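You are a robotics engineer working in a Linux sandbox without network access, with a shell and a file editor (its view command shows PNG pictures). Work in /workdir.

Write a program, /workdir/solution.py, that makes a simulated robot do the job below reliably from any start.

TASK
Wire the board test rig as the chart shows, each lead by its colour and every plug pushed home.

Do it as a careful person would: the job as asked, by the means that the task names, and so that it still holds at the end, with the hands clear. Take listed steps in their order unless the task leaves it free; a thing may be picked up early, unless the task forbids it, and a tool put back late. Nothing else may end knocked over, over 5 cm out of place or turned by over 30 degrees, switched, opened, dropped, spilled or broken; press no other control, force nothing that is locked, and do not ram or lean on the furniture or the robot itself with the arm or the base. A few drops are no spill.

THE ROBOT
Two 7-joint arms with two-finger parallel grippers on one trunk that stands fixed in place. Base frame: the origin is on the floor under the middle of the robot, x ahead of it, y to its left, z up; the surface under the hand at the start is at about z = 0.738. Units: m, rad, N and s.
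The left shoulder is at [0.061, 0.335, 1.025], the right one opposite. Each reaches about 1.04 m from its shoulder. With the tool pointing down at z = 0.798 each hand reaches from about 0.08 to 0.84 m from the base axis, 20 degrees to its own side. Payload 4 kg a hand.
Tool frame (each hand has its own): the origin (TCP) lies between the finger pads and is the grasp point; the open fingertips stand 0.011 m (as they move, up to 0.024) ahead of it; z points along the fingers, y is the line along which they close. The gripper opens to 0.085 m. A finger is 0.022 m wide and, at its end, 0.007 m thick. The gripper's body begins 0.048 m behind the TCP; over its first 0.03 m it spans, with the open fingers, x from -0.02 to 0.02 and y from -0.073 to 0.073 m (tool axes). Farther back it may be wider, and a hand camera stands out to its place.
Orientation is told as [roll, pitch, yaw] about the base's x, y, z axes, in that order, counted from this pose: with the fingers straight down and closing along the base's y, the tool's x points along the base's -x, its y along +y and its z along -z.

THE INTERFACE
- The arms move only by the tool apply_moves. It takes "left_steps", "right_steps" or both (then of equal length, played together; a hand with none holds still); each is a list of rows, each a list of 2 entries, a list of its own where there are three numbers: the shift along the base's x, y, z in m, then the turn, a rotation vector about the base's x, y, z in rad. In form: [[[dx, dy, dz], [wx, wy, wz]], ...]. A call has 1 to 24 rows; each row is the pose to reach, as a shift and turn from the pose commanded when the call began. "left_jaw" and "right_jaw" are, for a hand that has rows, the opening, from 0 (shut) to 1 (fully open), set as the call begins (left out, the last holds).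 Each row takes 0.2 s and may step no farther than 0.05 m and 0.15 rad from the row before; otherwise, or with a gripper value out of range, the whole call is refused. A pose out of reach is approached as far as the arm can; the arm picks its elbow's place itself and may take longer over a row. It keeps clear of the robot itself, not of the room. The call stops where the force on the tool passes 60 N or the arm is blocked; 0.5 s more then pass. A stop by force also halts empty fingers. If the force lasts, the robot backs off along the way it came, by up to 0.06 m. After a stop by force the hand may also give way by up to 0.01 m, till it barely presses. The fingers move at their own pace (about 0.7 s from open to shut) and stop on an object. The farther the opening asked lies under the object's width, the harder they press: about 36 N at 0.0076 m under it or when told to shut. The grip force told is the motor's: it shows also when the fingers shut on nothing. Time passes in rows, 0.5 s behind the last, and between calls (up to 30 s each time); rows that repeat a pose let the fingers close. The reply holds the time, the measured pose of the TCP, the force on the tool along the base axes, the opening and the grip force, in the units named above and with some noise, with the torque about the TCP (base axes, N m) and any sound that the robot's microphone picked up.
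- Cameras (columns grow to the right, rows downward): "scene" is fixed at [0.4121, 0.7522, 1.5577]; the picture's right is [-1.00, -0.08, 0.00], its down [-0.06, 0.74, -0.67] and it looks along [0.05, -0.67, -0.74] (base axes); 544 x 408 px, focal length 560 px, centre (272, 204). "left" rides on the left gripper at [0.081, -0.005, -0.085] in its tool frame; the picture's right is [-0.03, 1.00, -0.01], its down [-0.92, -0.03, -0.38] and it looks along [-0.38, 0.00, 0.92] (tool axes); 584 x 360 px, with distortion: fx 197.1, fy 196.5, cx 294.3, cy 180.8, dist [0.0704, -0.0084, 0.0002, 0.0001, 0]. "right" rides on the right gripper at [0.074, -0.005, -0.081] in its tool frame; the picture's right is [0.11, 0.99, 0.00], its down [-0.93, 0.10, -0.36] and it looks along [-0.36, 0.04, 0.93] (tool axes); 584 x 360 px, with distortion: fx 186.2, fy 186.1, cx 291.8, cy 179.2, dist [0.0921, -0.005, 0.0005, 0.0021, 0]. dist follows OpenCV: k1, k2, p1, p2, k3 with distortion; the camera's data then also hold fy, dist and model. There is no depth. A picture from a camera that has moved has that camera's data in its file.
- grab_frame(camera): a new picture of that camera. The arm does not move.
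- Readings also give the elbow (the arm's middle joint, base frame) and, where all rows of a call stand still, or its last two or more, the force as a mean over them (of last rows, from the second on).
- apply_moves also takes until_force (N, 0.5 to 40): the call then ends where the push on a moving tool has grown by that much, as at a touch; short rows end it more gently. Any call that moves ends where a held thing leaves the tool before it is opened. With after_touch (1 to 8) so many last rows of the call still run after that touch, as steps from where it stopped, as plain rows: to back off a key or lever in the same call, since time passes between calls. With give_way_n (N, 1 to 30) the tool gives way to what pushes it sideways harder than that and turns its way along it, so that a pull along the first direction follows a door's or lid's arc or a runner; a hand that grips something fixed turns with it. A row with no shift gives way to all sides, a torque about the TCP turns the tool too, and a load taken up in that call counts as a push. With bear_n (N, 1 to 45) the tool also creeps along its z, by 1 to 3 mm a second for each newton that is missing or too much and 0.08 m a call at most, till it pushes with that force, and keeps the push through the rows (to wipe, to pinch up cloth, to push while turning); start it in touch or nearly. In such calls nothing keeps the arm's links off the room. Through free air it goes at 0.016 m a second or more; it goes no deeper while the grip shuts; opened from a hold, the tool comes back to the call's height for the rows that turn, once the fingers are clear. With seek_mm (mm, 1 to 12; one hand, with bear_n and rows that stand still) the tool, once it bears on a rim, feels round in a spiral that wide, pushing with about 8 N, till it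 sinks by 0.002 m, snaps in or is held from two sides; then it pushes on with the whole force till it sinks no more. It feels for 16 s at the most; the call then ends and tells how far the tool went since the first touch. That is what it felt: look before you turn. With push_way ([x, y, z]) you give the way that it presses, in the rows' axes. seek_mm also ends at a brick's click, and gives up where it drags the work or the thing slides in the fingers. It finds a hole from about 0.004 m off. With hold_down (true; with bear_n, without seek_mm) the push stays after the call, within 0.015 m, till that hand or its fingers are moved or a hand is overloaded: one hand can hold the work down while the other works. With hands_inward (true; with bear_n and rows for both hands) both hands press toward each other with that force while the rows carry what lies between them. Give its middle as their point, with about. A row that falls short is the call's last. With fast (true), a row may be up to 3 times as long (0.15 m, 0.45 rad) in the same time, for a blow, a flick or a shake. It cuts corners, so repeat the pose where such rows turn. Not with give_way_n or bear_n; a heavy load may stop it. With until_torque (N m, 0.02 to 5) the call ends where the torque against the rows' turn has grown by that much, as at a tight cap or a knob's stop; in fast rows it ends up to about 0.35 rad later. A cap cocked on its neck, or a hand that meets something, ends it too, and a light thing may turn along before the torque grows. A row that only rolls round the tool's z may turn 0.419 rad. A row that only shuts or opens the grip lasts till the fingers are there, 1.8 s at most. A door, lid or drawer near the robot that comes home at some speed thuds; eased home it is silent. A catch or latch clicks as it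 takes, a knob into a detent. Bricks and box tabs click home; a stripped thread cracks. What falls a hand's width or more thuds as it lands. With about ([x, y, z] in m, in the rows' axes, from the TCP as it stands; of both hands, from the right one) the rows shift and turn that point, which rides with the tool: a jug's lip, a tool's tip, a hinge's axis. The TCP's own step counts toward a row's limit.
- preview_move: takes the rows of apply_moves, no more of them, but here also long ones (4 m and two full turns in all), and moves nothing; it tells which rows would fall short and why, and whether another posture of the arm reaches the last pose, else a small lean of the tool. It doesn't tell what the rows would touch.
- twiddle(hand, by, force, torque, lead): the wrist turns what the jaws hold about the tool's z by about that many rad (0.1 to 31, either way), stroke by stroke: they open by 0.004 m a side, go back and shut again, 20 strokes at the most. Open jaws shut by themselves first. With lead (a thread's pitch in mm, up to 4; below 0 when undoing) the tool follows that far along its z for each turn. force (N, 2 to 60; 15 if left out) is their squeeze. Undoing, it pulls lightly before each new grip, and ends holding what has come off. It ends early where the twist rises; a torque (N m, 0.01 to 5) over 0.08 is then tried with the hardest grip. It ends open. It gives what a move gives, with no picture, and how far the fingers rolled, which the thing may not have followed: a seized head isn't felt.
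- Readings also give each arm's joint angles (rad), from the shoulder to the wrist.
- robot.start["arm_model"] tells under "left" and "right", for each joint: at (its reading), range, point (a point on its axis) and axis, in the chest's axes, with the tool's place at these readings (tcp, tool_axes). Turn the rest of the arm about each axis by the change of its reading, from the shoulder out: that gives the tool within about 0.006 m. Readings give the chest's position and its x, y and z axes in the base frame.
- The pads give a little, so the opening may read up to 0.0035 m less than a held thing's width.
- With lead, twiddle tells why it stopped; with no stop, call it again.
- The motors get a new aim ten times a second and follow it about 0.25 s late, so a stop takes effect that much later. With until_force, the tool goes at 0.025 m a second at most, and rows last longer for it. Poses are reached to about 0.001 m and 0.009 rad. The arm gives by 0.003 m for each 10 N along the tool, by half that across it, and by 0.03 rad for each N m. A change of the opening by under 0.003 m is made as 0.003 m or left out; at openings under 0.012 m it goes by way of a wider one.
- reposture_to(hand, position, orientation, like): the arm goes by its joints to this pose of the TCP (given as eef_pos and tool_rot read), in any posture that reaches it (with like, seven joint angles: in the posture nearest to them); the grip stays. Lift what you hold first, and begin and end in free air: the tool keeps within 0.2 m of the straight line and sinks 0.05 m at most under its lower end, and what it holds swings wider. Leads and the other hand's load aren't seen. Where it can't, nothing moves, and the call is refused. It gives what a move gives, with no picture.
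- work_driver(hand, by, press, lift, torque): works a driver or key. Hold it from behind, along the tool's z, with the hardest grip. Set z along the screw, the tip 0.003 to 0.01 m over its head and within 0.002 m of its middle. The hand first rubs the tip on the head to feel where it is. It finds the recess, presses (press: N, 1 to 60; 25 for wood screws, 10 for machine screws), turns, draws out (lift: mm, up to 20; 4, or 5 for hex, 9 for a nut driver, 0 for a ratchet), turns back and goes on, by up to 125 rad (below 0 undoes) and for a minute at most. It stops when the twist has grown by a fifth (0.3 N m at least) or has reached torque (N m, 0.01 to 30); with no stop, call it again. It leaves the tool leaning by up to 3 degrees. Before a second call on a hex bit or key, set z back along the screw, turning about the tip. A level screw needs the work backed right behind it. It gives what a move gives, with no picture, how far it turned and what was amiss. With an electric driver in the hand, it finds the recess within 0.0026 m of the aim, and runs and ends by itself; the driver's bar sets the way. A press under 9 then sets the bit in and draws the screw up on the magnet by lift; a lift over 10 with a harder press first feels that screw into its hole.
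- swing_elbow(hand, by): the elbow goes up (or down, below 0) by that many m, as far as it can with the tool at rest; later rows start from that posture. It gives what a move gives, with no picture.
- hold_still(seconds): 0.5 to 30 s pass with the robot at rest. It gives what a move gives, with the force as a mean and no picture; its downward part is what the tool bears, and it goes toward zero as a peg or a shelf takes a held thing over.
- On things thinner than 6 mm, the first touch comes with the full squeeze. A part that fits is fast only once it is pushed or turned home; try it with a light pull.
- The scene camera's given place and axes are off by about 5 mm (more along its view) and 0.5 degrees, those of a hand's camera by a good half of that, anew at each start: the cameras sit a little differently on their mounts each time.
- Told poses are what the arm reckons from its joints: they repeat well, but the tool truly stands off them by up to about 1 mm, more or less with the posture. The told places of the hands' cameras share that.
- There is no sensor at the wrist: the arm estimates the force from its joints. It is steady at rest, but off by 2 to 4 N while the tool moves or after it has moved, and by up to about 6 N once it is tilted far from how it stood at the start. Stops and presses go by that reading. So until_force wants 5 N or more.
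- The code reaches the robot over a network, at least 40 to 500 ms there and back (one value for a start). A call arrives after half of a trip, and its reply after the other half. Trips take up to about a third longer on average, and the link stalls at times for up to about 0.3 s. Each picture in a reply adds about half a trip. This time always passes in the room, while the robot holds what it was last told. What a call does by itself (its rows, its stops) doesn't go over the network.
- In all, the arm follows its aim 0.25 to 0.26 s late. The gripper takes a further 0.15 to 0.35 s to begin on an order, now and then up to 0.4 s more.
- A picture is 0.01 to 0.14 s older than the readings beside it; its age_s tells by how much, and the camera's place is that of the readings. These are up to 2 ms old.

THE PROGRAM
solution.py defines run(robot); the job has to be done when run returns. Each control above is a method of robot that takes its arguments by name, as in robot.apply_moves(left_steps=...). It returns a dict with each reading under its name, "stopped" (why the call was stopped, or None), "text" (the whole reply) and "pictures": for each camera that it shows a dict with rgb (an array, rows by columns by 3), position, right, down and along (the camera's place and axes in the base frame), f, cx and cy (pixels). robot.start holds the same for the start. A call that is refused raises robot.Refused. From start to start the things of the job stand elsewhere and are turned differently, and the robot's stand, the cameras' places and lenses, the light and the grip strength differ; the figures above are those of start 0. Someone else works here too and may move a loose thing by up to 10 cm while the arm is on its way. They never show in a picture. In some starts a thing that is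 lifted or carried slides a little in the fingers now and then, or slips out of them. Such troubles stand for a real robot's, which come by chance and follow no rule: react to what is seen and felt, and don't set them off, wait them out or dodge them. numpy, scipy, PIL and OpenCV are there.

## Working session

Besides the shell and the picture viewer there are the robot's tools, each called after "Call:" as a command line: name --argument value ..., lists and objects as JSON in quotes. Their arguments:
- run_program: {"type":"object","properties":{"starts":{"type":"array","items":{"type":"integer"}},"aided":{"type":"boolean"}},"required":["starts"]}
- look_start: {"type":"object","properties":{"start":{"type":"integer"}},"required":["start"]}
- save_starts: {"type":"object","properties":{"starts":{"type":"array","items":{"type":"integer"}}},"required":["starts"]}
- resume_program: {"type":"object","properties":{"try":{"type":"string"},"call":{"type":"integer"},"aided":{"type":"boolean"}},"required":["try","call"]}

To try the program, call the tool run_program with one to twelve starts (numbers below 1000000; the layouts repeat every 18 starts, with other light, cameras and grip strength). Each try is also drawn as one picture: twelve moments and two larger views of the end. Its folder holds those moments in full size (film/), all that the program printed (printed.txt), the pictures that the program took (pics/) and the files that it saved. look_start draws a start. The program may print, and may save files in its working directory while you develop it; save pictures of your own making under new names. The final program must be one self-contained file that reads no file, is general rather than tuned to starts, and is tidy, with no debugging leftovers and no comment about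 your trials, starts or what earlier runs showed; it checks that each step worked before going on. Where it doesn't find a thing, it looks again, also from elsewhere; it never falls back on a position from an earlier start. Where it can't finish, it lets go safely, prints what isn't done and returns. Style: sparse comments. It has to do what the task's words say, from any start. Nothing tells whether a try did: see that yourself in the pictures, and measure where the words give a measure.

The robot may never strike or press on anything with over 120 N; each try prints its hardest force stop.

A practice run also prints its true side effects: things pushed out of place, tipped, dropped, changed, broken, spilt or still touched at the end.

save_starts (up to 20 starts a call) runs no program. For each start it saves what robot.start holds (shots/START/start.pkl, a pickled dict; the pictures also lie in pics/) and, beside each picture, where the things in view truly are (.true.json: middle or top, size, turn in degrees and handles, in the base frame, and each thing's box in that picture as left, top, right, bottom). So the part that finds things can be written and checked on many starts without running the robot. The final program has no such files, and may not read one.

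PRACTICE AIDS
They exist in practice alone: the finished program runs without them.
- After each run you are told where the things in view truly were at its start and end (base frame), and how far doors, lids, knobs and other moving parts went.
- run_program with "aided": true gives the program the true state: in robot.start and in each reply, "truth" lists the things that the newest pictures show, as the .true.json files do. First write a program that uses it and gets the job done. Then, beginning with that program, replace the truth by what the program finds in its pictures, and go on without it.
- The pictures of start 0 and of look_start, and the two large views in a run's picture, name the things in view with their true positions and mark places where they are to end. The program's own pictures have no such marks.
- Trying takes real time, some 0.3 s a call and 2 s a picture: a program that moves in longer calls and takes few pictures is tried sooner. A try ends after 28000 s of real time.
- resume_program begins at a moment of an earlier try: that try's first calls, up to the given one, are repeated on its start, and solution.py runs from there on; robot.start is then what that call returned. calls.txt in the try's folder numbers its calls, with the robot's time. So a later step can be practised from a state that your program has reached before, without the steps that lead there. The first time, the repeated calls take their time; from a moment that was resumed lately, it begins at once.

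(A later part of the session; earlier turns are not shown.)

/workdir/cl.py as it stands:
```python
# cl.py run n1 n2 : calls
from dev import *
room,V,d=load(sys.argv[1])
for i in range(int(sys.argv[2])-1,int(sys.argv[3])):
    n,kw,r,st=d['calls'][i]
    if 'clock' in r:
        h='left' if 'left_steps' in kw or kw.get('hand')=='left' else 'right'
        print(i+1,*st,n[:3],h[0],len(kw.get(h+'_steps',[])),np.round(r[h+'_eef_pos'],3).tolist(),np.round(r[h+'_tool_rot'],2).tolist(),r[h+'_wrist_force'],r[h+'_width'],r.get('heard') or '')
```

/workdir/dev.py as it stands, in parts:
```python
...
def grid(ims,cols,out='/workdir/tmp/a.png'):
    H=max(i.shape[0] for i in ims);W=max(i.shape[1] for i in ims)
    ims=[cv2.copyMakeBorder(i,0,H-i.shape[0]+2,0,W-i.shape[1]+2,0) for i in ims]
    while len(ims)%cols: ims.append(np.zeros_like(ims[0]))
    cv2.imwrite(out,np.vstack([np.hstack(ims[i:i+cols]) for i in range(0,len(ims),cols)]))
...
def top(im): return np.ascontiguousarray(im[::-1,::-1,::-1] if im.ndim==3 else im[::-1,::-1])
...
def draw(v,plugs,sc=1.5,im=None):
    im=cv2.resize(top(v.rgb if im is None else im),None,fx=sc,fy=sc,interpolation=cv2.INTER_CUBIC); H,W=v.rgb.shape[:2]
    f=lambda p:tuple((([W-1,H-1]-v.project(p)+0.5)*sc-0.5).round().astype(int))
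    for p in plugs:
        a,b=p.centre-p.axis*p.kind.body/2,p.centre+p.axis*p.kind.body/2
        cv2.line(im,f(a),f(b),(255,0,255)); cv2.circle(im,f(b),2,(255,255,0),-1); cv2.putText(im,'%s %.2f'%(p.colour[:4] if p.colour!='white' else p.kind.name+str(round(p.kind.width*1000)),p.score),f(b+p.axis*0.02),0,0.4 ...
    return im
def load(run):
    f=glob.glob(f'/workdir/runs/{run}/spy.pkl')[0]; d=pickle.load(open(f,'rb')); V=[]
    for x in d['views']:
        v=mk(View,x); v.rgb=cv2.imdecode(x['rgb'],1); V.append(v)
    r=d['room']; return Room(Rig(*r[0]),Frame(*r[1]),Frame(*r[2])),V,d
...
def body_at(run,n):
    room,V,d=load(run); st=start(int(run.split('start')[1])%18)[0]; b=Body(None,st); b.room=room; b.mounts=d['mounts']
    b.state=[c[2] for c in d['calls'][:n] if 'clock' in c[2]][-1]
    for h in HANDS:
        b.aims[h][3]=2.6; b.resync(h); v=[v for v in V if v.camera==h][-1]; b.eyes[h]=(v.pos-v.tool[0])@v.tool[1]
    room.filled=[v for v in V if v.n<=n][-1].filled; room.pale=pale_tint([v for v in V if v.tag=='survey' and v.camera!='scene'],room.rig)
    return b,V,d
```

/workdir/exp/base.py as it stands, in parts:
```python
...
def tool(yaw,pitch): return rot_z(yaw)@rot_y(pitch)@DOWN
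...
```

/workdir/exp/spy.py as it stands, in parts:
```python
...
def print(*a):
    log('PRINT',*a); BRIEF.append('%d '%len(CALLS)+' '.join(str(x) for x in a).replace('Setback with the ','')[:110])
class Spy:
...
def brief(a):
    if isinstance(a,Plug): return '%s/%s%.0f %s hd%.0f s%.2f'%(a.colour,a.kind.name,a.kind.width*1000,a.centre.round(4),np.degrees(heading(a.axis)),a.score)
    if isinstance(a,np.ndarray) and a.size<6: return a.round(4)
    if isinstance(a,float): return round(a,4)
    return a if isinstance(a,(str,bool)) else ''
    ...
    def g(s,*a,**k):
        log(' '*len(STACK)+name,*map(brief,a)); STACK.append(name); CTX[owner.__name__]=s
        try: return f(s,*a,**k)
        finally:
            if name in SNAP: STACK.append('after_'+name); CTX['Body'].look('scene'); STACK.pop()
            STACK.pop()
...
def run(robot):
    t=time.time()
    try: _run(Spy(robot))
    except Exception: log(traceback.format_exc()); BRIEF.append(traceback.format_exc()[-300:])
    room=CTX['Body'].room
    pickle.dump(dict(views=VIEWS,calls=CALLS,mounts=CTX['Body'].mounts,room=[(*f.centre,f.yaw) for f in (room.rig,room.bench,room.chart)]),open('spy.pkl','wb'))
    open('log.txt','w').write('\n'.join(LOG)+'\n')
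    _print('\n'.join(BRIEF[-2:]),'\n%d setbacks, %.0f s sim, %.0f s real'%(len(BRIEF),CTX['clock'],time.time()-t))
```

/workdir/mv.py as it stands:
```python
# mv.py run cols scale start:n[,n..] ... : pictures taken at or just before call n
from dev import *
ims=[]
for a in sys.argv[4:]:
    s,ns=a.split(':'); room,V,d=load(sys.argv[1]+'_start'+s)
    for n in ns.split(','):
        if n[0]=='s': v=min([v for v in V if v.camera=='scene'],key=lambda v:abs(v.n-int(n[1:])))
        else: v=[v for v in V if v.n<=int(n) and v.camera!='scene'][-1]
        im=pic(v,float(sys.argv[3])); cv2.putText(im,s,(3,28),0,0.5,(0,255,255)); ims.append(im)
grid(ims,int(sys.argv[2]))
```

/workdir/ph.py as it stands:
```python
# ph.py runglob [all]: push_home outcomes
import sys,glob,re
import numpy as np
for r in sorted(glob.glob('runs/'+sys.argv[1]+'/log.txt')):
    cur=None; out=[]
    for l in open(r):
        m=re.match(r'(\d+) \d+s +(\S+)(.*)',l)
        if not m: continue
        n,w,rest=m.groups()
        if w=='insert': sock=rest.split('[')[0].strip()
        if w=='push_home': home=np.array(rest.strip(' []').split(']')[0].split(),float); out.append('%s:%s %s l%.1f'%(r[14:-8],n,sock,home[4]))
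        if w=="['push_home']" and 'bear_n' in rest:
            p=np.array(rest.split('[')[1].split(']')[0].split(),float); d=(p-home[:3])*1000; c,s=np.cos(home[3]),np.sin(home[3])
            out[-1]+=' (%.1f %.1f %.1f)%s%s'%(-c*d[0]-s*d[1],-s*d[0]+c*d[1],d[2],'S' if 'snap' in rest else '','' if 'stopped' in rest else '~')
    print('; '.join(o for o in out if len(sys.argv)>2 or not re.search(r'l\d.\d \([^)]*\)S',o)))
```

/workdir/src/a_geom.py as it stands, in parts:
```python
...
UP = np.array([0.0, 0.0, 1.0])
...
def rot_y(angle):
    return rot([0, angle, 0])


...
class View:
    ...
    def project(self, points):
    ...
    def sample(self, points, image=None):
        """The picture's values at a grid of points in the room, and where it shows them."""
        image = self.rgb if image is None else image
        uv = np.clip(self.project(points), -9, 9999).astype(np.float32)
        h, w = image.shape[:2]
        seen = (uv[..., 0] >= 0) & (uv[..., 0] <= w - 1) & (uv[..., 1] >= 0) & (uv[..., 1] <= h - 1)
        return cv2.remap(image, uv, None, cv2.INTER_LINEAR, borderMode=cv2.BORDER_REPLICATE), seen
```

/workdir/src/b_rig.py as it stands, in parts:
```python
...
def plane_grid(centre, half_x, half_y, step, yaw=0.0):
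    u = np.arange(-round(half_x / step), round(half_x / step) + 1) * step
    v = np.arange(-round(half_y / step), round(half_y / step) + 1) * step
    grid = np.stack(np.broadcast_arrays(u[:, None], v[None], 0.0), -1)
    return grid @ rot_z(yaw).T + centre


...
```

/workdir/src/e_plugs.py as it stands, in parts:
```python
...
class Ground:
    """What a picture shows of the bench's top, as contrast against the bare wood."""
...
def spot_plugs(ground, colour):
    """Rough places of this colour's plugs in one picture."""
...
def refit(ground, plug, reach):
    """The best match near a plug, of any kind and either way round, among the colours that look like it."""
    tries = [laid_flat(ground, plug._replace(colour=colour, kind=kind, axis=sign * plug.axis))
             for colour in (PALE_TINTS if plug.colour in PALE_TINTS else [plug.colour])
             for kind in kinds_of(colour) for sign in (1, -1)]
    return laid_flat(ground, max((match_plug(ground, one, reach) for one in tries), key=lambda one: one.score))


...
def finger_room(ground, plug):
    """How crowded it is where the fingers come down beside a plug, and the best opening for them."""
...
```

Call:
run_program --starts '[0,3,9,11,16,2]'

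```text
start 0: the program ran to its end; ended at 482 s after 191 calls; force stops 0; side effects: rig blue lead a is still touched; picture: runs/025_start0/film.png
truly, at the start (base frame, m): grey test lead middle [0.74, 0.143, 0.74]; grey barrel plug middle [0.714, 0.243, 0.743], turned 8.0 degrees; grey barrel plug middle [0.756, 0.246, 0.743], turned -24.0 degrees; red test lead middle [0.442, 0.235, 0.74]; red banana plug middle [0.465, 0.342, 0.743], turned -21.0 degrees; red banana plug middle [0.503, 0.327, 0.743], turned 159.0 degrees; yellow test lead middle [0.542, 0.289, 0.74]; yellow banana plug middle [0.638, 0.359, 0.743], turned 102.0 degrees; yellow banana plug middle [0.631, 0.317, 0.742], turned -90.0 degrees; black test lead middle [0.407, -0.288, 0.74]; black banana plug middle [0.517, -0.289, 0.743], turned -104.0 degrees; black banana plug middle [0.506, -0.328, 0.743], turned 76.0 degrees; blue test lead middle [0.412, -0.465, 0.744]; blue banana plug middle [0.486, -0.409, 0.743], turned -60.0 degrees; blue banana plug middle [0.541, -0.472, 0.743], turned 140.0 degrees; green test lead middle [0.319, -0.481, 0.74]
truly, at the end (base frame, m): grey test lead middle [0.609, 0.025, 0.813]; grey barrel plug middle [0.58, 0.035, 0.796], turned -6.0 degrees; grey barrel plug middle [0.595, 0.118, 0.796], turned -90.0 degrees; red test lead middle [0.442, 0.235, 0.741]; red banana plug middle [0.465, 0.342, 0.743], turned -21.0 degrees; red banana plug middle [0.503, 0.327, 0.743], turned 158.0 degrees; yellow test lead middle [0.539, 0.288, 0.74]; yellow banana plug middle [0.632, 0.36, 0.743], turned 108.0 degrees; yellow banana plug middle [0.631, 0.317, 0.743], turned -87.0 degrees; black test lead middle [0.41, -0.284, 0.74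]; black banana plug middle [0.521, -0.287, 0.743], turned -105.0 degrees; black banana plug middle [0.507, -0.327, 0.743], turned 79.0 degrees; blue test lead middle [0.449, -0.152, 0.872]; blue banana plug middle [0.493, -0.189, 0.961], turned -88.0 degrees; blue banana plug middle [0.439, -0.138, 0.792], turned 65.0 degrees; green test lead middle [0.319, -0.481, 0.74]
View(self.robot.grab_frame(camera=camera)["pictures"][camera])
                ~~~~~~~~~~~~~~~~~~~~~^^^^^^^^^^^^^^^
  File "solution.py", line 1722, in f
    if CTX.get('clock',0)>TIME_LIMIT: raise SystemError('time')
                                      ^^^^^^^^^^^^^^^^^^^^^^^^^
SystemError: time
 
1 setbacks, 482 s sim, 1010 s real

start 3: the program ran to its end; ended at 483 s after 212 calls; force stops 0; side effects: rig green lead b is still touched; rig green lead is still touched; picture: runs/025_start3/film.png
truly, at the start (base frame, m): grey test lead middle [0.666, 0.28, 0.749]; grey barrel plug middle [0.682, 0.365, 0.751], turned -170.0 degrees; grey barrel plug middle [0.707, 0.378, 0.751], turned 160.0 degrees; red test lead middle [0.494, 0.282, 0.75]; red banana plug middle [0.494, 0.405, 0.751], turned -157.0 degrees; red banana plug middle [0.496, 0.365, 0.751], turned -10.0 degrees; yellow test lead middle [0.53, 0.329, 0.749]; yellow banana plug middle [0.569, 0.433, 0.751], turned -37.0 degrees; yellow banana plug middle [0.601, 0.409, 0.751], turned 144.0 degrees; black test lead middle [0.441, -0.227, 0.749]; black banana plug middle [0.55, -0.236, 0.751], turned -105.0 degrees; black banana plug middle [0.539, -0.275, 0.751], turned 75.0 degrees; blue test lead middle [0.312, -0.2, 0.747]; blue banana plug middle [0.428, -0.234, 0.751], turned 59.0 degrees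; blue banana plug middle [0.372, -0.281, 0.751], turned 75.0 degrees; green test lead middle [0.414, -0.4, 0.751]
truly, at the end (base frame, m): grey test lead middle [0.666, 0.28, 0.749]; grey barrel plug middle [0.679, 0.365, 0.751], turned -170.0 degrees; grey barrel plug middle [0.707, 0.378, 0.751], turned -23.0 degrees; red test lead middle [0.517, 0.283, 0.75]; red banana plug middle [0.497, 0.403, 0.751], turned -149.0 degrees; red banana plug middle [0.498, 0.364, 0.751], turned 21.0 degrees; yellow test lead middle [0.537, 0.311, 0.751]; yellow banana plug middle [0.561, 0.424, 0.751], turned -23.0 degrees; yellow banana plug middle [0.594, 0.397, 0.751], turned 144.0 degrees; black test lead middle [0.441, -0.227, 0.749]; black banana plug middle [0.55, -0.236, 0.751], turned -105.0 degrees; black banana plug middle [0.539, -0.275, 0.751], turned 75.0 degrees; blue test lead middle [0.312, -0.2, 0.747]; blue banana plug middle [0.428, -0.234, 0.751], turned 59.0 degrees; blue banana plug middle [0.372, -0.281, 0.751], turned 75.0 degrees; green test lead middle [0.505, -0.014, 0.814]
122 white lead: the right hand doesn't hold it as it should.
View(self.robot.grab_frame(camera=camera)["pictures"][camera])
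                ~~~~~~~~~~~~~~~~~~~~~^^^^^^^^^^^^^^^
  File "solution.py", line 1722, in f
    if CTX.get('clock',0)>TIME_LIMIT: raise SystemError('time')
                                      ^^^^^^^^^^^^^^^^^^^^^^^^^
SystemError: time
 
4 setbacks, 483 s sim, 867 s real

start 9: the program ran to its end; ended at 481 s after 200 calls; force stops 0; side effects: none; picture: runs/025_start9/film.png
truly, at the start (base frame, m): grey test lead middle [0.679, 0.065, 0.738]; grey barrel plug middle [0.632, 0.163, 0.74], turned 28.0 degrees; grey barrel plug middle [0.695, 0.17, 0.74], turned 177.0 degrees; red test lead middle [0.449, 0.2, 0.738]; red banana plug middle [0.48, 0.273, 0.74], turned 157.0 degrees; red banana plug middle [0.444, 0.312, 0.74], turned -31.0 degrees; yellow test lead middle [0.531, 0.217, 0.738]; yellow banana plug middle [0.552, 0.336, 0.74], turned -40.0 degrees; yellow banana plug middle [0.595, 0.288, 0.74], turned -45.0 degrees; black test lead middle [0.381, -0.313, 0.739]; black banana plug middle [0.49, -0.32, 0.74], turned -103.0 degrees; black banana plug middle [0.481, -0.359, 0.74], turned 114.0 degrees; blue test lead middle [0.283, -0.336, 0.739]; blue banana plug middle [0.384, -0.367, 0.74], turned 110.0 degrees; blue banana plug middle [0.334, -0.453, 0.74], turned 40.0 degrees; green test lead middle [0.376, -0.362, 0.739]
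truly, at the end (base frame, m): grey test lead middle [0.68, 0.117, 0.742]; grey barrel plug middle [0.622, 0.209, 0.74], turned 21.0 degrees; grey barrel plug middle [0.695, 0.194, 0.742], turned -118.0 degrees; red test lead middle [0.436, 0.213, 0.738]; red banana plug middle [0.48, 0.277, 0.74], turned 157.0 degrees; red banana plug middle [0.439, 0.323, 0.74], turned -35.0 degrees; yellow test lead middle [0.532, 0.217, 0.738]; yellow banana plug middle [0.556, 0.337, 0.74], turned 149.0 degrees; yellow banana plug middle [0.592, 0.288, 0.74], turned -46.0 degrees; black test lead middle [0.381, -0.313, 0.739]; black banana plug middle [0.49, -0.32, 0.74], turned -103.0 degrees; black banana plug middle [0.481, -0.359, 0.74], turned 49.0 degrees; blue test lead middle [0.283, -0.336, 0.739]; blue banana plug middle [0.384, -0.367, 0.74], turned 110.0 degrees; blue banana plug middle [0.334, -0.453, 0.74], turned 40.0 degrees; green test lead middle [0.376, -0.362, 0.739]
190 white lead: it isn't where it seemed to be.
View(self.robot.grab_frame(camera=camera)["pictures"][camera])
                ~~~~~~~~~~~~~~~~~~~~~^^^^^^^^^^^^^^^
  File "solution.py", line 1722, in f
    if CTX.get('clock',0)>TIME_LIMIT: raise SystemError('time')
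                                      ^^^^^^^^^^^^^^^^^^^^^^^^^
SystemError: time
 
7 setbacks, 481 s sim, 697 s real

start 11: the program ran to its end; ended at 481 s after 214 calls; force stops 0; side effects: none; picture: runs/025_start11/film.png
truly, at the start (base frame, m): grey test lead middle [0.508, 0.271, 0.735]; grey barrel plug middle [0.532, 0.367, 0.737], turned -11.0 degrees; grey barrel plug middle [0.544, 0.372, 0.737], turned 169.0 degrees; red test lead middle [0.367, 0.253, 0.735]; red banana plug middle [0.361, 0.347, 0.737], turned -154.0 degrees; red banana plug middle [0.402, 0.339, 0.737], turned -69.0 degrees; yellow test lead middle [0.463, 0.286, 0.735]; yellow banana plug middle [0.434, 0.393, 0.737], turned 5.0 degrees; yellow banana plug middle [0.474, 0.396, 0.737], turned -176.0 degrees; black test lead middle [0.369, -0.231, 0.735]; black banana plug middle [0.482, -0.246, 0.737], turned -114.0 degrees; black banana plug middle [0.454, -0.288, 0.737], turned 83.0 degrees; blue test lead middle [0.329, -0.322, 0.734]; blue banana plug middle [0.427, -0.313, 0.737], turned -97.0 degrees; blue banana plug middle [0.445, -0.354, 0.737], turned 79.0 degrees; green test lead middle [0.347, -0.33, 0.738]
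truly, at the end (base frame, m): grey test lead middle [0.508, 0.271, 0.735]; grey barrel plug middle [0.532, 0.367, 0.737], turned -11.0 degrees; grey barrel plug middle [0.544, 0.372, 0.737], turned 169.0 degrees; red test lead middle [0.362, 0.253, 0.735]; red banana plug middle [0.361, 0.347, 0.737], turned -152.0 degrees; red banana plug middle [0.401, 0.339, 0.737], turned -68.0 degrees; yellow test lead middle [0.463, 0.286, 0.735]; yellow banana plug middle [0.434, 0.393, 0.737], turned 5.0 degrees; yellow banana plug middle [0.474, 0.396, 0.737], turned -176.0 degrees; black test lead middle [0.369, -0.231, 0.735]; black banana plug middle [0.482, -0.246, 0.737], turned -114.0 degrees; black banana plug middle [0.454, -0.288, 0.737], turned 82.0 degrees; blue test lead middle [0.275, 0.216, 0.586]; blue banana plug middle [0.313, 0.228, 0.737], turned 101.0 degrees; green test lead middle [0.321, -0.346, 0.736]; green banana plug middle [0.404, -0.397, 0.737], turned -141.0 degrees
196 blue lead: the plug doesn't come out of VOLTMETER +.
View(self.robot.grab_frame(camera=camera)["pictures"][camera])
                ~~~~~~~~~~~~~~~~~~~~~^^^^^^^^^^^^^^^
  File "solution.py", line 1722, in f
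    if CTX.get('clock',0)>TIME_LIMIT: raise SystemError('time')
                                      ^^^^^^^^^^^^^^^^^^^^^^^^^
SystemError: time
 
7 setbacks, 481 s sim, 570 s real

start 16: the program ran to its end; ended at 481 s after 212 calls; force stops 0; side effects: none; picture: runs/025_start16/film.png
truly, at the start (base frame, m): grey test lead middle [0.62, 0.265, 0.749]; grey barrel plug middle [0.596, 0.37, 0.751], turned 5.0 degrees; grey barrel plug middle [0.635, 0.37, 0.751], turned -178.0 degrees; red test lead middle [0.374, 0.283, 0.749]; red banana plug middle [0.337, 0.386, 0.751], turned 11.0 degrees; red banana plug middle [0.377, 0.394, 0.751], turned -169.0 degrees; yellow test lead middle [0.461, 0.17, 0.748]; yellow banana plug middle [0.393, 0.257, 0.751], turned 25.0 degrees; yellow banana plug middle [0.429, 0.276, 0.751], turned -147.0 degrees; black test lead middle [0.548, -0.229, 0.749]; black banana plug middle [0.645, -0.177, 0.751], turned -76.0 degrees; black banana plug middle [0.654, -0.216, 0.751], turned 105.0 degrees; blue test lead middle [0.673, -0.344, 0.75]; blue banana plug middle [0.77, -0.285, 0.751], turned 140.0 degrees; blue banana plug middle [0.74, -0.281, 0.751], turned 133.0 degrees; green test lead middle [0.495, -0.375, 0.749]
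truly, at the end (base frame, m): grey test lead middle [0.587, 0.343, 0.76]; grey barrel plug middle [0.639, 0.406, 0.753], turned -180.0 degrees; red test lead middle [0.374, 0.283, 0.749]; red banana plug middle [0.377, 0.394, 0.751], turned 12.0 degrees; yellow test lead middle [0.449, 0.162, 0.748]; yellow banana plug middle [0.385, 0.239, 0.751], turned 0.0 degrees; yellow banana plug middle [0.429, 0.276, 0.751], turned -153.0 degrees; black test lead middle [0.546, -0.227, 0.749]; black banana plug middle [0.645, -0.177, 0.751], turned -76.0 degrees; black banana plug middle [0.652, -0.216, 0.751], turned -73.0 degrees; blue test lead middle [0.536, -0.131, 0.775]; blue banana plug middle [0.565, -0.101, 0.801], turned 81.0 degrees; blue banana plug middle [0.573, -0.284, 0.751], turned 17.0 degrees; green test lead middle [0.488, -0.014, 0.809]; green banana plug middle [0.544, -0.064, 0.801], turned 129.0 degrees; green banana plug middle [0.495, 0.024, 0.801], turned 48.0 degrees
169 grey lead: the right hand didn't get there: stopped in row 1 (right hand): the force on the tool changed by as
View(self.robot.grab_frame(camera=camera)["pictures"][camera])
                ~~~~~~~~~~~~~~~~~~~~~^^^^^^^^^^^^^^^
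  File "solution.py", line 1722, in f
    if CTX.get('clock',0)>TIME_LIMIT: raise SystemError('time')
                                      ^^^^^^^^^^^^^^^^^^^^^^^^^
SystemError: time
 
4 setbacks, 481 s sim, 825 s real

start 2: the program ran to its end; ended at 480 s after 187 calls; force stops 0; side effects: rig green lead b is still touched; rig green lead is still touched; picture: runs/025_start2/film.png
truly, at the start (base frame, m): grey test lead middle [0.595, 0.185, 0.744]; grey barrel plug middle [0.584, 0.291, 0.747], turned -90.0 degrees; grey barrel plug middle [0.624, 0.288, 0.747], turned -108.0 degrees; red test lead middle [0.357, 0.243, 0.745]; red banana plug middle [0.332, 0.346, 0.747], turned -142.0 degrees; red banana plug middle [0.368, 0.35, 0.747], turned 178.0 degrees; yellow test lead middle [0.49, 0.341, 0.745]; yellow banana plug middle [0.473, 0.476, 0.747], turned 1.0 degrees; yellow banana plug middle [0.531, 0.41, 0.747], turned -171.0 degrees; black test lead middle [0.5, -0.273, 0.746]; black banana plug middle [0.602, -0.236, 0.747], turned 100.0 degrees; black banana plug middle [0.61, -0.277, 0.747], turned 100.0 degrees; blue test lead middle [0.394, -0.346, 0.743]; blue banana plug middle [0.476, -0.278, 0.747], turned 85.0 degrees; blue banana plug middle [0.503, -0.341, 0.747], turned 115.0 degrees; green test lead middle [0.525, -0.498, 0.745]
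truly, at the end (base frame, m): grey test lead middle [0.636, 0.093, 0.831]; grey barrel plug middle [0.64, 0.173, 0.801], turned -60.0 degrees; grey barrel plug middle [0.633, 0.089, 0.801], turned -31.0 degrees; red test lead middle [0.357, 0.243, 0.745]; red banana plug middle [0.332, 0.346, 0.747], turned -142.0 degrees; red banana plug middle [0.368, 0.35, 0.747], turned 178.0 degrees; yellow test lead middle [0.49, 0.341, 0.745]; yellow banana plug middle [0.473, 0.476, 0.747], turned 0.0 degrees; yellow banana plug middle [0.532, 0.41, 0.747], turned -172.0 degrees; black test lead middle [0.5, -0.272, 0.746]; black banana plug middle [0.602, -0.236, 0.747], turned 100.0 degrees; black banana plug middle [0.61, -0.277, 0.747], turned 100.0 degrees; blue test lead middle [0.394, -0.346, 0.743]; blue banana plug middle [0.477, -0.278, 0.747], turned 83.0 degrees; blue banana plug middle [0.503, -0.341, 0.747], turned -67.0 degrees; green test lead middle [0.529, -0.082, 0.809]
128 white lead: the left hand doesn't hold it as it should.
View(self.robot.grab_frame(camera=camera)["pictures"][camera])
                ~~~~~~~~~~~~~~~~~~~~~^^^^^^^^^^^^^^^
  File "solution.py", line 1722, in f
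    if CTX.get('clock',0)>TIME_LIMIT: raise SystemError('time')
                                      ^^^^^^^^^^^^^^^^^^^^^^^^^
SystemError: time
 
2 setbacks, 480 s sim, 957 s real
```

```bash
cd /workdir; sed -i 's/BRIEF.append(traceback.format_exc()\[-300:\])/BRIEF.append(traceback.format_exc().strip().split("\\n")[-1])/; s/BRIEF\[-2:\]/BRIEF[-1:]/' exp/spy.py; python3 ev.py '025*'; python3 ph.py '025*' all
```

```text
025_start0: 59:+FLASHERUSB 89:+JIGUSB 92:pop 119:+DCOUT 144:+DCIN 175:+VOLTMETER+ 191:TRACEBACK 

025_start11: 62:+VOLTMETER+ 64:pop 67:thud 72:take_cord 72:unplug 81:blue/ Setback with the blue lead: the plug doesn't come out of VOLTMETER +.@unplug 95:take_cord 95:unplug 104:blue/ Setback with the blue lead: the plug doesn't come out of VOLTMETER +.@unplug 118:take_cord 118:unplug 127:blue/ Setback with the blue lead: the plug doesn't come out of VOLTMETER +.@unplug 141:take_cord 141:unplug 150:blue/ Setback with the blue lead: the plug doesn't come out of VOLTMETER +.@unplug 164:take_cord 164:unplug 173:blue/ Setback with the blue lead: the plug doesn't come out of VOLTMETER +.@unplug 187:take_cord 187:unplug 196:blue/ Setback with the blue lead: the plug doesn't come out of VOLTMETER +.@unplug 210:take_cord 210:unplug 214:TRACEBACK 

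025_start16: 46:free_lead 52:grey/noarm@free_lead 73:free_lead 79:grey/noarm@free_lead 114:+VOLTMETER- 139:+TEST- 156:free_lead 159:rig[-24.1   3.7] 8.0 169:grey/mmanded pose now lies on the row's line, as far along as the tool got.@free_lead 202:+VOLTMETER+ 212:TRACEBACK 

025_start2: 56:+DCOUT 81:+DCIN 112:+FLASHERUSB 122:take_cord 128:whie/badhold@pick 159:+JIGUSB 187:TRACEBACK 

025_start3: 40:grey/refit@take 76:+JIGUSB 86:take_cord 92:whie/badhold@pick 122:whie/badhold@hand_over 159:+FLASHERUSB 187:+VOLTMETER- 212:+TEST- 212:TRACEBACK 

025_start9: 46:free_lead 52:grey/noarm@free_lead 60:rig[-15.7  34.4] 11.5 86:+JIGUSB 88:pop 95:take_cord 103:whie/NO2@pick 122:take_cord 130:whie/NO2@pick 151:whie/badhold@pick*2 187:take_cord 190:whie/refit@take 200:TRACEBACK 
Traceback (most recent call last):
  File "/workdir/ph.py", line 11, in <module>
    if w=='push_home': home=np.array(rest.strip(' []').split(']')[0].split(),float); out.append('%s:%s %s l%.1f'%(r[14:-8],n,sock,home[4]))
                                                                                                                                  ~~~~^^^
IndexError: index 4 is out of bounds for axis 0 with size 0
```

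```bash
cd /workdir && sed -i 's/a.size<6/a.size<7/' exp/spy.py; python3 cl.py 025_start0 89 93; python3 cl.py 025_start11 62 67;  python3 cl.py 025_start9 86 89; grep -h "push_home'" runs/025*/log.txt | grep bear | sed 's/.*F \[/F[/; s/the [a-z]* tool went since the first touch//; s/stopped in.*/ST/' | cut -c1-130 | awk '{printf "%s | ", $0} END{print ""}' | sed "s/'//g; s/  */ /g; s/{bear_n: 28, seek_mm: 4}//g; s/F\[[^]]*\]//g; s/heard://g"; python3 mv.py 025 3 0.9 0:80,88,s92 11:53,61,s65 9:77,85,s89
```

```text
89 push_home app r 4 [0.465, 0.078, 0.82] [-0.01, 0.0, -1.67] [-5.7, -2.8, 30.6] 0.0068 snap
90 push_home app r 1 [0.465, 0.078, 0.82] [-0.01, 0.0, -1.67] [-1.0, 2.9, 16.5] 0.0068 
91 finish_lead app r 1 [0.464, 0.078, 0.82] [-0.01, 0.0, -1.67] [-1.4, 2.3, -0.6] 0.0187 
92 finish_lead app r 5 [0.464, 0.075, 0.928] [-0.02, -0.01, -1.68] [-0.5, 1.0, -0.4] 0.0187 pop
62 push_home app l 4 [0.327, -0.061, 0.817] [-0.0, 0.01, -2.09] [0.9, -1.2, 0.2] 0.0097 snap
63 begin_lead app l 1 [0.328, -0.061, 0.816] [-0.0, 0.01, -2.09] [2.1, -1.2, -1.0] 0.0211 
64 begin_lead app l 5 [0.327, -0.061, 0.934] [-0.0, 0.01, -2.09] [0.1, -1.2, -2.3] 0.0216 pop
66 finish_lead app l 10 [0.38, 0.24, 1.002] [-0.0, -0.0, -1.57] [0.2, -2.0, -1.7] 0.0216 
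67 finish_lead app r 14 [0.319, -0.112, 0.868] [-0.0, 0.09, 1.47] [2.2, -1.6, -1.2] 0.0205 thud
86 push_home app l 4 [0.454, 0.06, 0.821] [0.02, 0.01, 2.72] [0.4, 1.2, 1.5] 0.0119 snap
87 begin_lead app l 1 [0.454, 0.06, 0.821] [0.02, 0.01, 2.72] [0.4, 0.4, 2.2] 0.0234 
88 begin_lead app l 5 [0.454, 0.06, 0.937] [0.02, 0.01, 2.72] [-1.4, 1.9, -0.4] 0.0234 pop
 w 0.016  : [0.0001, -0.0005, -0.0064]  snap ST |  w 0.0068  : [0.0016, -0.0003, -0.0012] |  w 0.0068 {bear_n: 45}  snap |  w 0.0095  : [-0.001, -0.0005, -0.0085]  snap ST |  w 0.0101  : [-0.0006, 0.0009, -0.0084]  snap ST |  w 0.0101  : [-0.0004, 0.0009, -0.0173]  snap ST |  w 0.0097  : [0.0, 0.0, -0.0115]  snap ST |  w 0.0096  : [0.0006, -0.0005, -0.0118]  snap ST |  w 0.01  : [0.0002, -0.0006, -0.0109]  snap ST |  w 0.01  : [-0.0007, 0.0002, -0.0167]  snap ST |  w 0.0096  : [-0.0004, -0.0016, -0.0099]  snap ST |  w 0.0096  : [-0.0005, -0.0003, -0.0077]  snap ST |  w 0.0159  : [0.0005, 0.0001, -0.0011] |  w 0.0159 {bear_n: 45}  snap |  w 0.0068  : [0.0, -0.0005, -0.0017] |  w 0.0068 {bear_n: 45}  snap |  w 0.0119  : [-0.003, 0.0007, -0.003] |  w 0.0119 {bear_n: 45}  snap |  w 0.0088  : [0.0002, 0.0005, -0.0072]  snap ST |  w 0.0101  : [-0.0003, 0.0003, -0.0059]  snap ST |  w 0.0101  : [-0.0001, 0.0001, -0.0117]  snap ST |  w 0.0119  : [0.0001, 0.0012, -0.0051]  snap ST | 
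```

View /workdir/tmp/a.png

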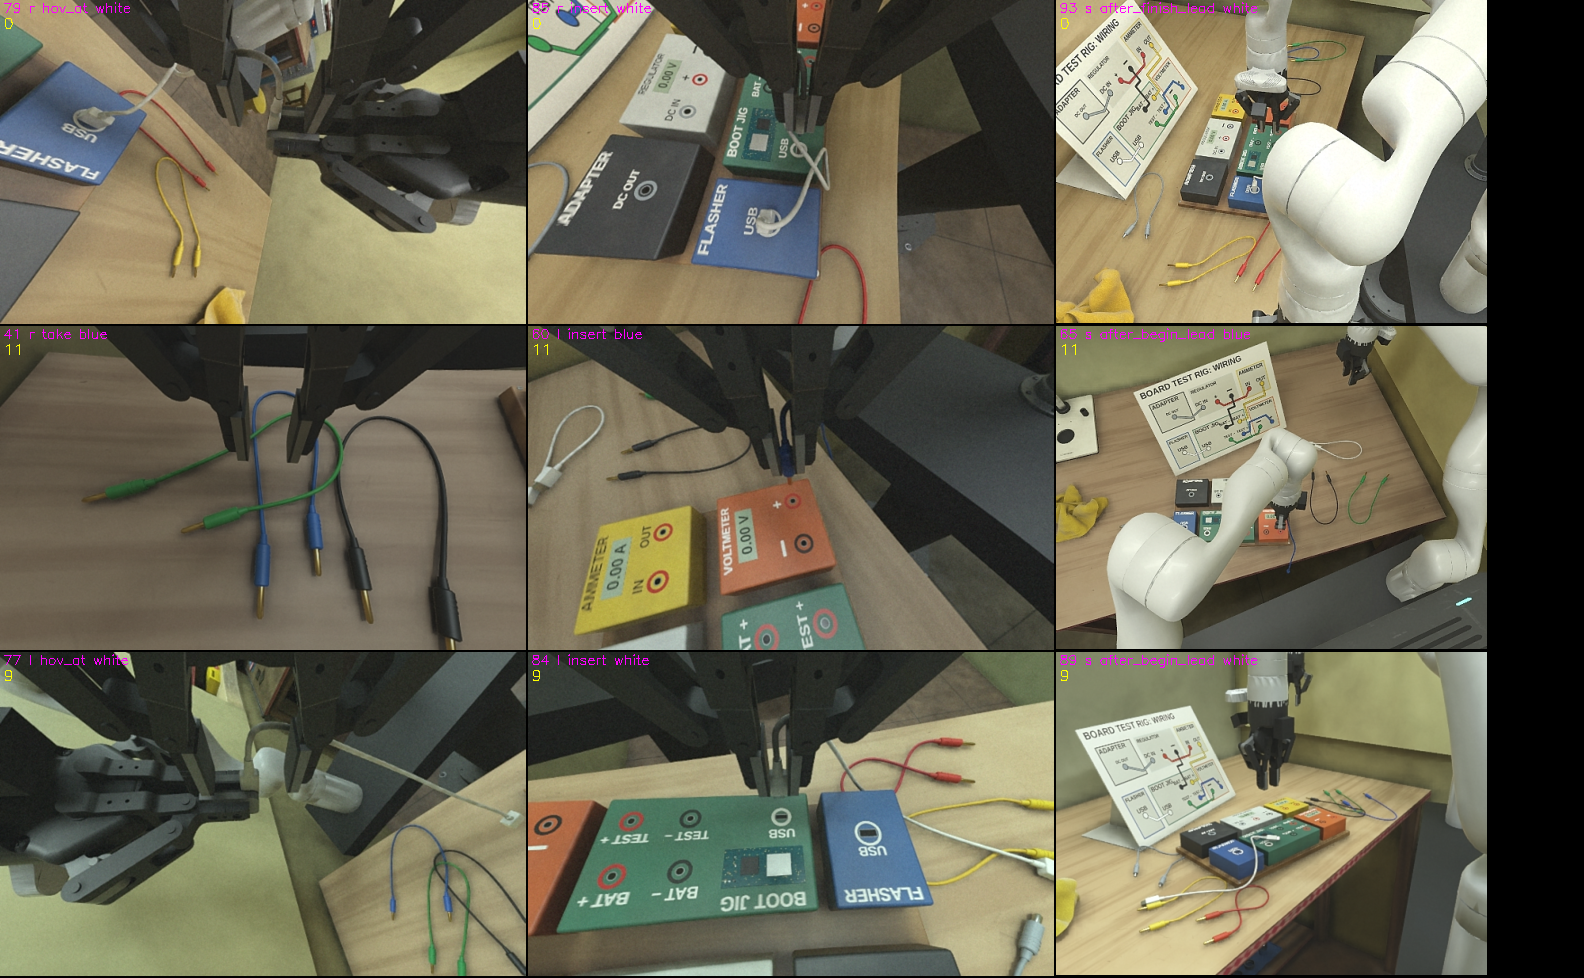

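```bash
cd /workdir && cat inhand.py; cat > t11.py <<'EOF'
from dev import *
ims=[]
for s in (0,11,9,2,3,16):
    room,V,d=load('025_start%d'%s)
    for v in V:
        if v.tag=='insert':
            p=v.tool[0]+v.tool[1]@[0,0,-0.01]; uv=v.project(p)
            im=cv2.resize(top(cv2.getRectSubPix(v.rgb,(90,120),tuple(map(float,uv)))),None,fx=2.4,fy=2.4,interpolation=cv2.INTER_CUBIC)
            im=(255*(im/255.)**0.55).astype(np.uint8); cv2.putText(im,'%d:%d'%(s,v.n),(2,12),0,.45,(0,255,255)); ims.append(im)
grid(ims,7)
EOF
python3 t11.py
```

```text
# inhand.py runglob : zoom on held plug in 'insert' pictures
from dev import *
ims=[]
for r in sorted(glob.glob('runs/'+sys.argv[1])):
    try: room,V,d=load(r[5:])
    except: continue
    for v in V:
        if v.tag==(sys.argv[2] if len(sys.argv)>2 else 'insert') and v.hold and v.camera!='scene':
            h,k,nose,lean=v.hold[:4]; k=Kind(*k); p,R=v.poses[h]; ax=np.array([-np.sin(lean),0,np.cos(lean)])
            pts=v.project(np.array([p+R@(nose+t*ax) for t in (-k.body,0,k.pin)])); c=pts[1].round().astype(int); s=4; n=28
            im=cv2.resize(cv2.getRectSubPix(v.rgb,(2*n+1,2*n+1),(float(c[0]),float(c[1])))[...,::-1],None,fx=s,fy=s,interpolation=cv2.INTER_CUBIC)
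            im=(255*(im/255.)**0.7).astype(np.uint8)
            for q in pts: cv2.circle(im,tuple(((q-c+n+.5)*s).astype(int)),2,(255,0,255),-1)
            im=im[::-1,::-1].copy(); cv2.putText(im,'%s %d %s'%(r[14:],v.n,v.colour),(2,10),0,0.4,(0,255,255)); ims.append(im)
grid(ims[:42],min(7,len(ims)))
```

View /workdir/tmp/a.png

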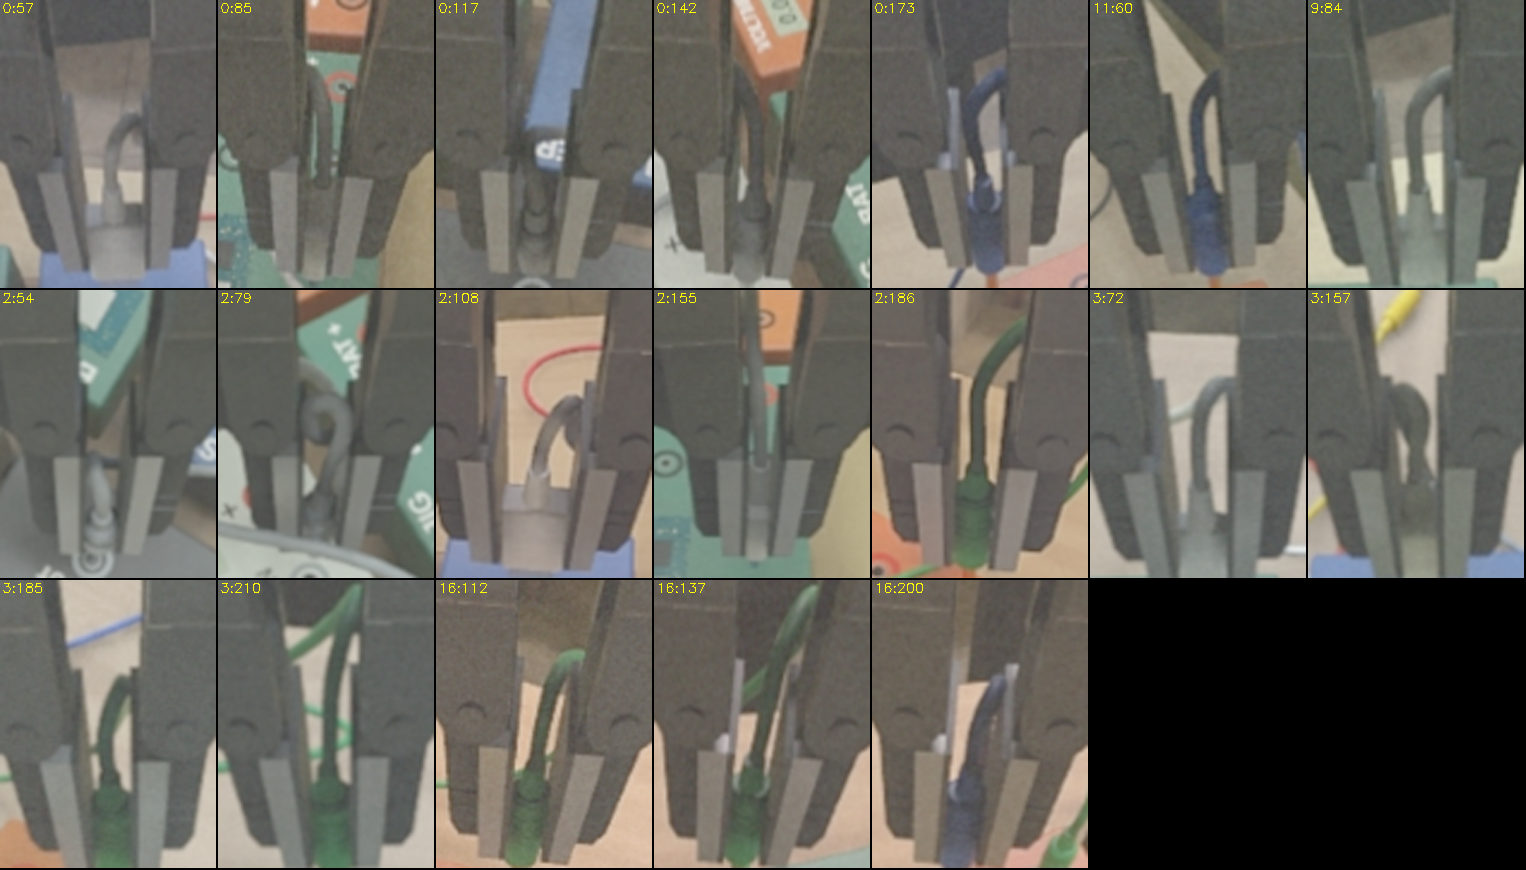

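```bash
cd /workdir && grep -h " rig .*{" runs/025*/log.txt | sed "s/'[A-Z +-]*': //g" | cut -c1-150; cat > t12.py <<'EOF'
# t12.py RUN cols start:n ... : plug search in the picture at call n, zoomed
from dev import *
ims=[]
for a in sys.argv[3:]:
    s,ns=a.split(':'); b,V,d=body_at(sys.argv[1]+'_start'+s,30)
    for n in ns.split(','):
        v=[v for v in V if v.n<=int(n) and v.camera!='scene'][-1]; g=Ground(v,b.room)
        R=[refit(g,p,0.005) for p in spot_plugs(g,v.colour)]; R=sorted(R,key=lambda p:-p.score)[:2]
        print(s,v.n,v.tag,v.colour,[(p.colour,p.kind.name,p.kind.width,round(float(p.score),2),round(float(finger_room(g,p)[0]),2)) for p in R])
        v.rgb=(v.rgb*(0.6+0.4*g.valid[...,None])).astype(np.uint8); im=draw(v,R[:1],1.5)[60:-90,180:-180]; cv2.putText(im,'%s:%d'%(s,v.n),(3,14),0,0.5,(0,255,255)); ims.append(im)
grid(ims,int(sys.argv[2]))
EOF
python3 t12.py 025 3 2:118,124,135 3:82,88,40
```

```text
88 203s   rig [-0.   0.2] 0.0  {0.83, 0.97, 0.96, 0.96, 0.93, 0.94, 0.87, 0.8, 0.24, 0.72, 0.8, 0.9, 0.79, 0.89}
111 252s   rig [0.  0.2] 0.0  {0.82, 0.97, 0.96, 0.95, 0.93, 0.94, 0.86, 0.81, 0.25, 0.73, 0.78, 0.9, 0.79, 0.89}
134 301s   rig [-0.2  0.2] 0.0  {0.96, 0.97, 0.96, 0.96, 0.93, 0.94, 0.85, 0.79, 0.24, 0.72, 0.78, 0.89, 0.79, 0.88}
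157 351s   rig [-0.2  0.4] 0.0  {0.97, 0.97, 0.96, 0.96, 0.93, 0.94, 0.86, 0.81, 0.24, 0.74, 0.79, 0.9, 0.8, 0.89}
180 402s   rig [-0.2  0.4] 0.0  {0.97, 0.97, 0.96, 0.95, 0.92, 0.94, 0.85, 0.78, 0.23, 0.73, 0.77, 0.9, 0.79, 0.89}
203 453s   rig [-0.2  0.4] 0.0  {0.97, 0.97, 0.96, 0.95, 0.93, 0.94, 0.87, 0.8, 0.24, 0.73, 0.78, 0.89, 0.79, 0.89}
60 119s   rig [0.2 1.1] 0.0  {0.96, 0.97, 0.95, 0.96, 0.93, 0.93, 0.92, 0.92, 0.38, 0.81, 0.78, 0.89, 0.76, 0.92}
87 177s   rig [0.1 1.1] 0.0  {0.96, 0.97, 0.95, 0.96, 0.94, 0.92, 0.93, 0.91, 0.41, 0.8, 0.78, 0.88, 0.77, 0.92}
177 385s   rig [-1.3  1. ] 0.0  {0.9, 0.95, 0.95, 0.96, 0.92, 0.89, 0.96, 0.96, 0.4, 0.85, 0.1, 0.85, 0.26, 0.91}
136 342s   rig [0.9 0.9] 0.0  {0.1, 0.5, 0.76, 0.95, 0.88, 0.86, 0.49, 0.46, 0.28, 0.44, 0.77, 0.91, 0.76, 0.92}
48 92s   rig [0.6 0.6] 0.0  {0.95, 0.95, 0.96, 0.95, 0.93, 0.91, 0.76, 0.89, 0.59, 0.8, 0.72, 0.87, 0.82, 0.92}
100 226s   rig [0.8 0.7] 0.0  {0.95, 0.95, 0.95, 0.95, 0.92, 0.91, 0.77, 0.52, 0.58, 0.8, 0.73, 0.85, 0.82, 0.91}
135 300s   rig [0.7 0.4] 0.0  {0.95, 0.95, 0.95, 0.95, 0.93, 0.91, 0.78, 0.59, 0.59, 0.8, 0.74, 0.86, 0.83, 0.92}
60 135s   rig [-15.7  34.4] 11.5 MOVED {0.93, 0.96, 0.94, 0.92, 0.9, 0.91, 0.78, 0.9, 0.59, 0.86, 0.77, 0.85, 0.0, 0.0}
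115 288s   rig [-0.3  0.1] 0.0  {0.0, 0.96, 0.94, 0.93, 0.91, 0.91, 0.78, 0.89, 0.43, 0.63, 0.69, 0.87, 0.68, 0.87}
142 347s   rig [ 0.  -0.1] 0.0  {0.0, 0.96, 0.94, 0.93, 0.91, 0.9, 0.88, 0.89, 0.41, 0.6, 0.69, 0.85, 0.68, 0.87}
159 382s   rig [-0.4  0.2] 0.0  {0.0, 0.96, 0.94, 0.93, 0.91, 0.91, 0.87, 0.89, 0.43, 0.61, 0.69, 0.86, 0.67, 0.87}
180 425s   rig [-0.1  0. ] 0.0  {0.0, 0.96, 0.94, 0.93, 0.91, 0.9, 0.89, 0.88, 0.41, 0.59, 0.7, 0.85, 0.66, 0.87}
198 472s   rig [0.1 0. ] 0.0  {0.0, 0.96, 0.94, 0.92, 0.9, 0.91, 0.84, 0.88, 0.42, 0.57, 0.69, 0.86, 0.68, 0.87}
2 118 finish_lead white [('white', 'slim', 0.0065, 0.9, 0.03), ('grey', 'barrel', 0.01, 0.6, 0.01)]
2 124 take white [('white', 'slim', 0.0065, 0.87, 0.43), ('white', 'slim', 0.0065, 0.66, 0.13)]
2 124 take white [('white', 'slim', 0.0065, 0.87, 0.43), ('white', 'slim', 0.0065, 0.66, 0.13)]
3 82 finish_lead white [('white', 'wide', 0.016, 0.82, 0.19), ('grey', 'barrel', 0.01, 0.57, 0.42)]
3 88 take white [('grey', 'barrel', 0.01, 0.91, 0.04), ('grey', 'barrel', 0.01, 0.89, 0.0)]
3 39 take grey [('grey', 'barrel', 0.01, 0.92, 0.04), ('white', 'wide', 0.0085, 0.87, 0.0)]
```

View /workdir/tmp/a.png

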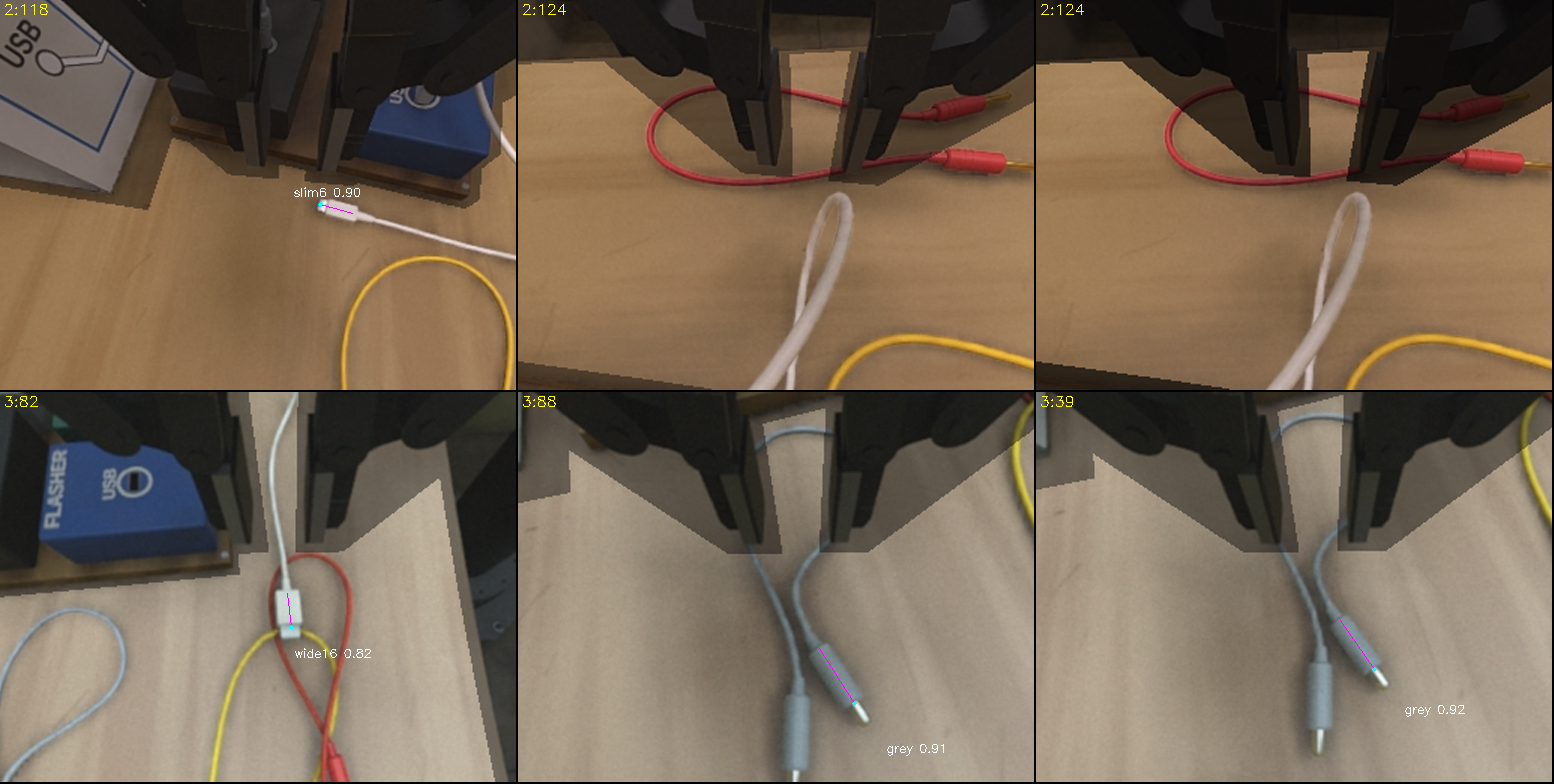

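```bash
cd /workdir && cat > le.py <<'EOF'
# le.py runglob: top views of loose ends (first finish_lead look of each lead); + = expected place
from dev import *
ims=[]
for r in sorted(glob.glob('runs/'+sys.argv[1]+'/spy.pkl')):
    room,V,d=load(r[5:-8]); last=None
    for u,v in zip(V,V[1:]):
        if v.tag=='finish_lead' and v.camera!='scene' and u.tag in('after_begin_lead','after_finish_lead'):
            c=v.tool[0]+v.tool[1]@((v.pos-v.tool[0])@v.tool[1]+0.22*rot_y(-0.12)@UP); c[2]=room.rig.table+0.005
            G=plane_grid(c,0.12,0.12,0.0011,room.rig.yaw); im=top(v.sample(G)[0]); cv2.drawMarker(im,(109,109),(255,0,255),0,8)
            cv2.putText(im,'%s:%d %s'%(r[14:-8],v.n,v.colour),(2,12),0,.42,(0,255,255)); ims.append(im)
grid(ims[int(sys.argv[2]):int(sys.argv[3])] if len(sys.argv)>2 else ims,7)
EOF
python3 le.py '025*'
```

```text
(no output)
```

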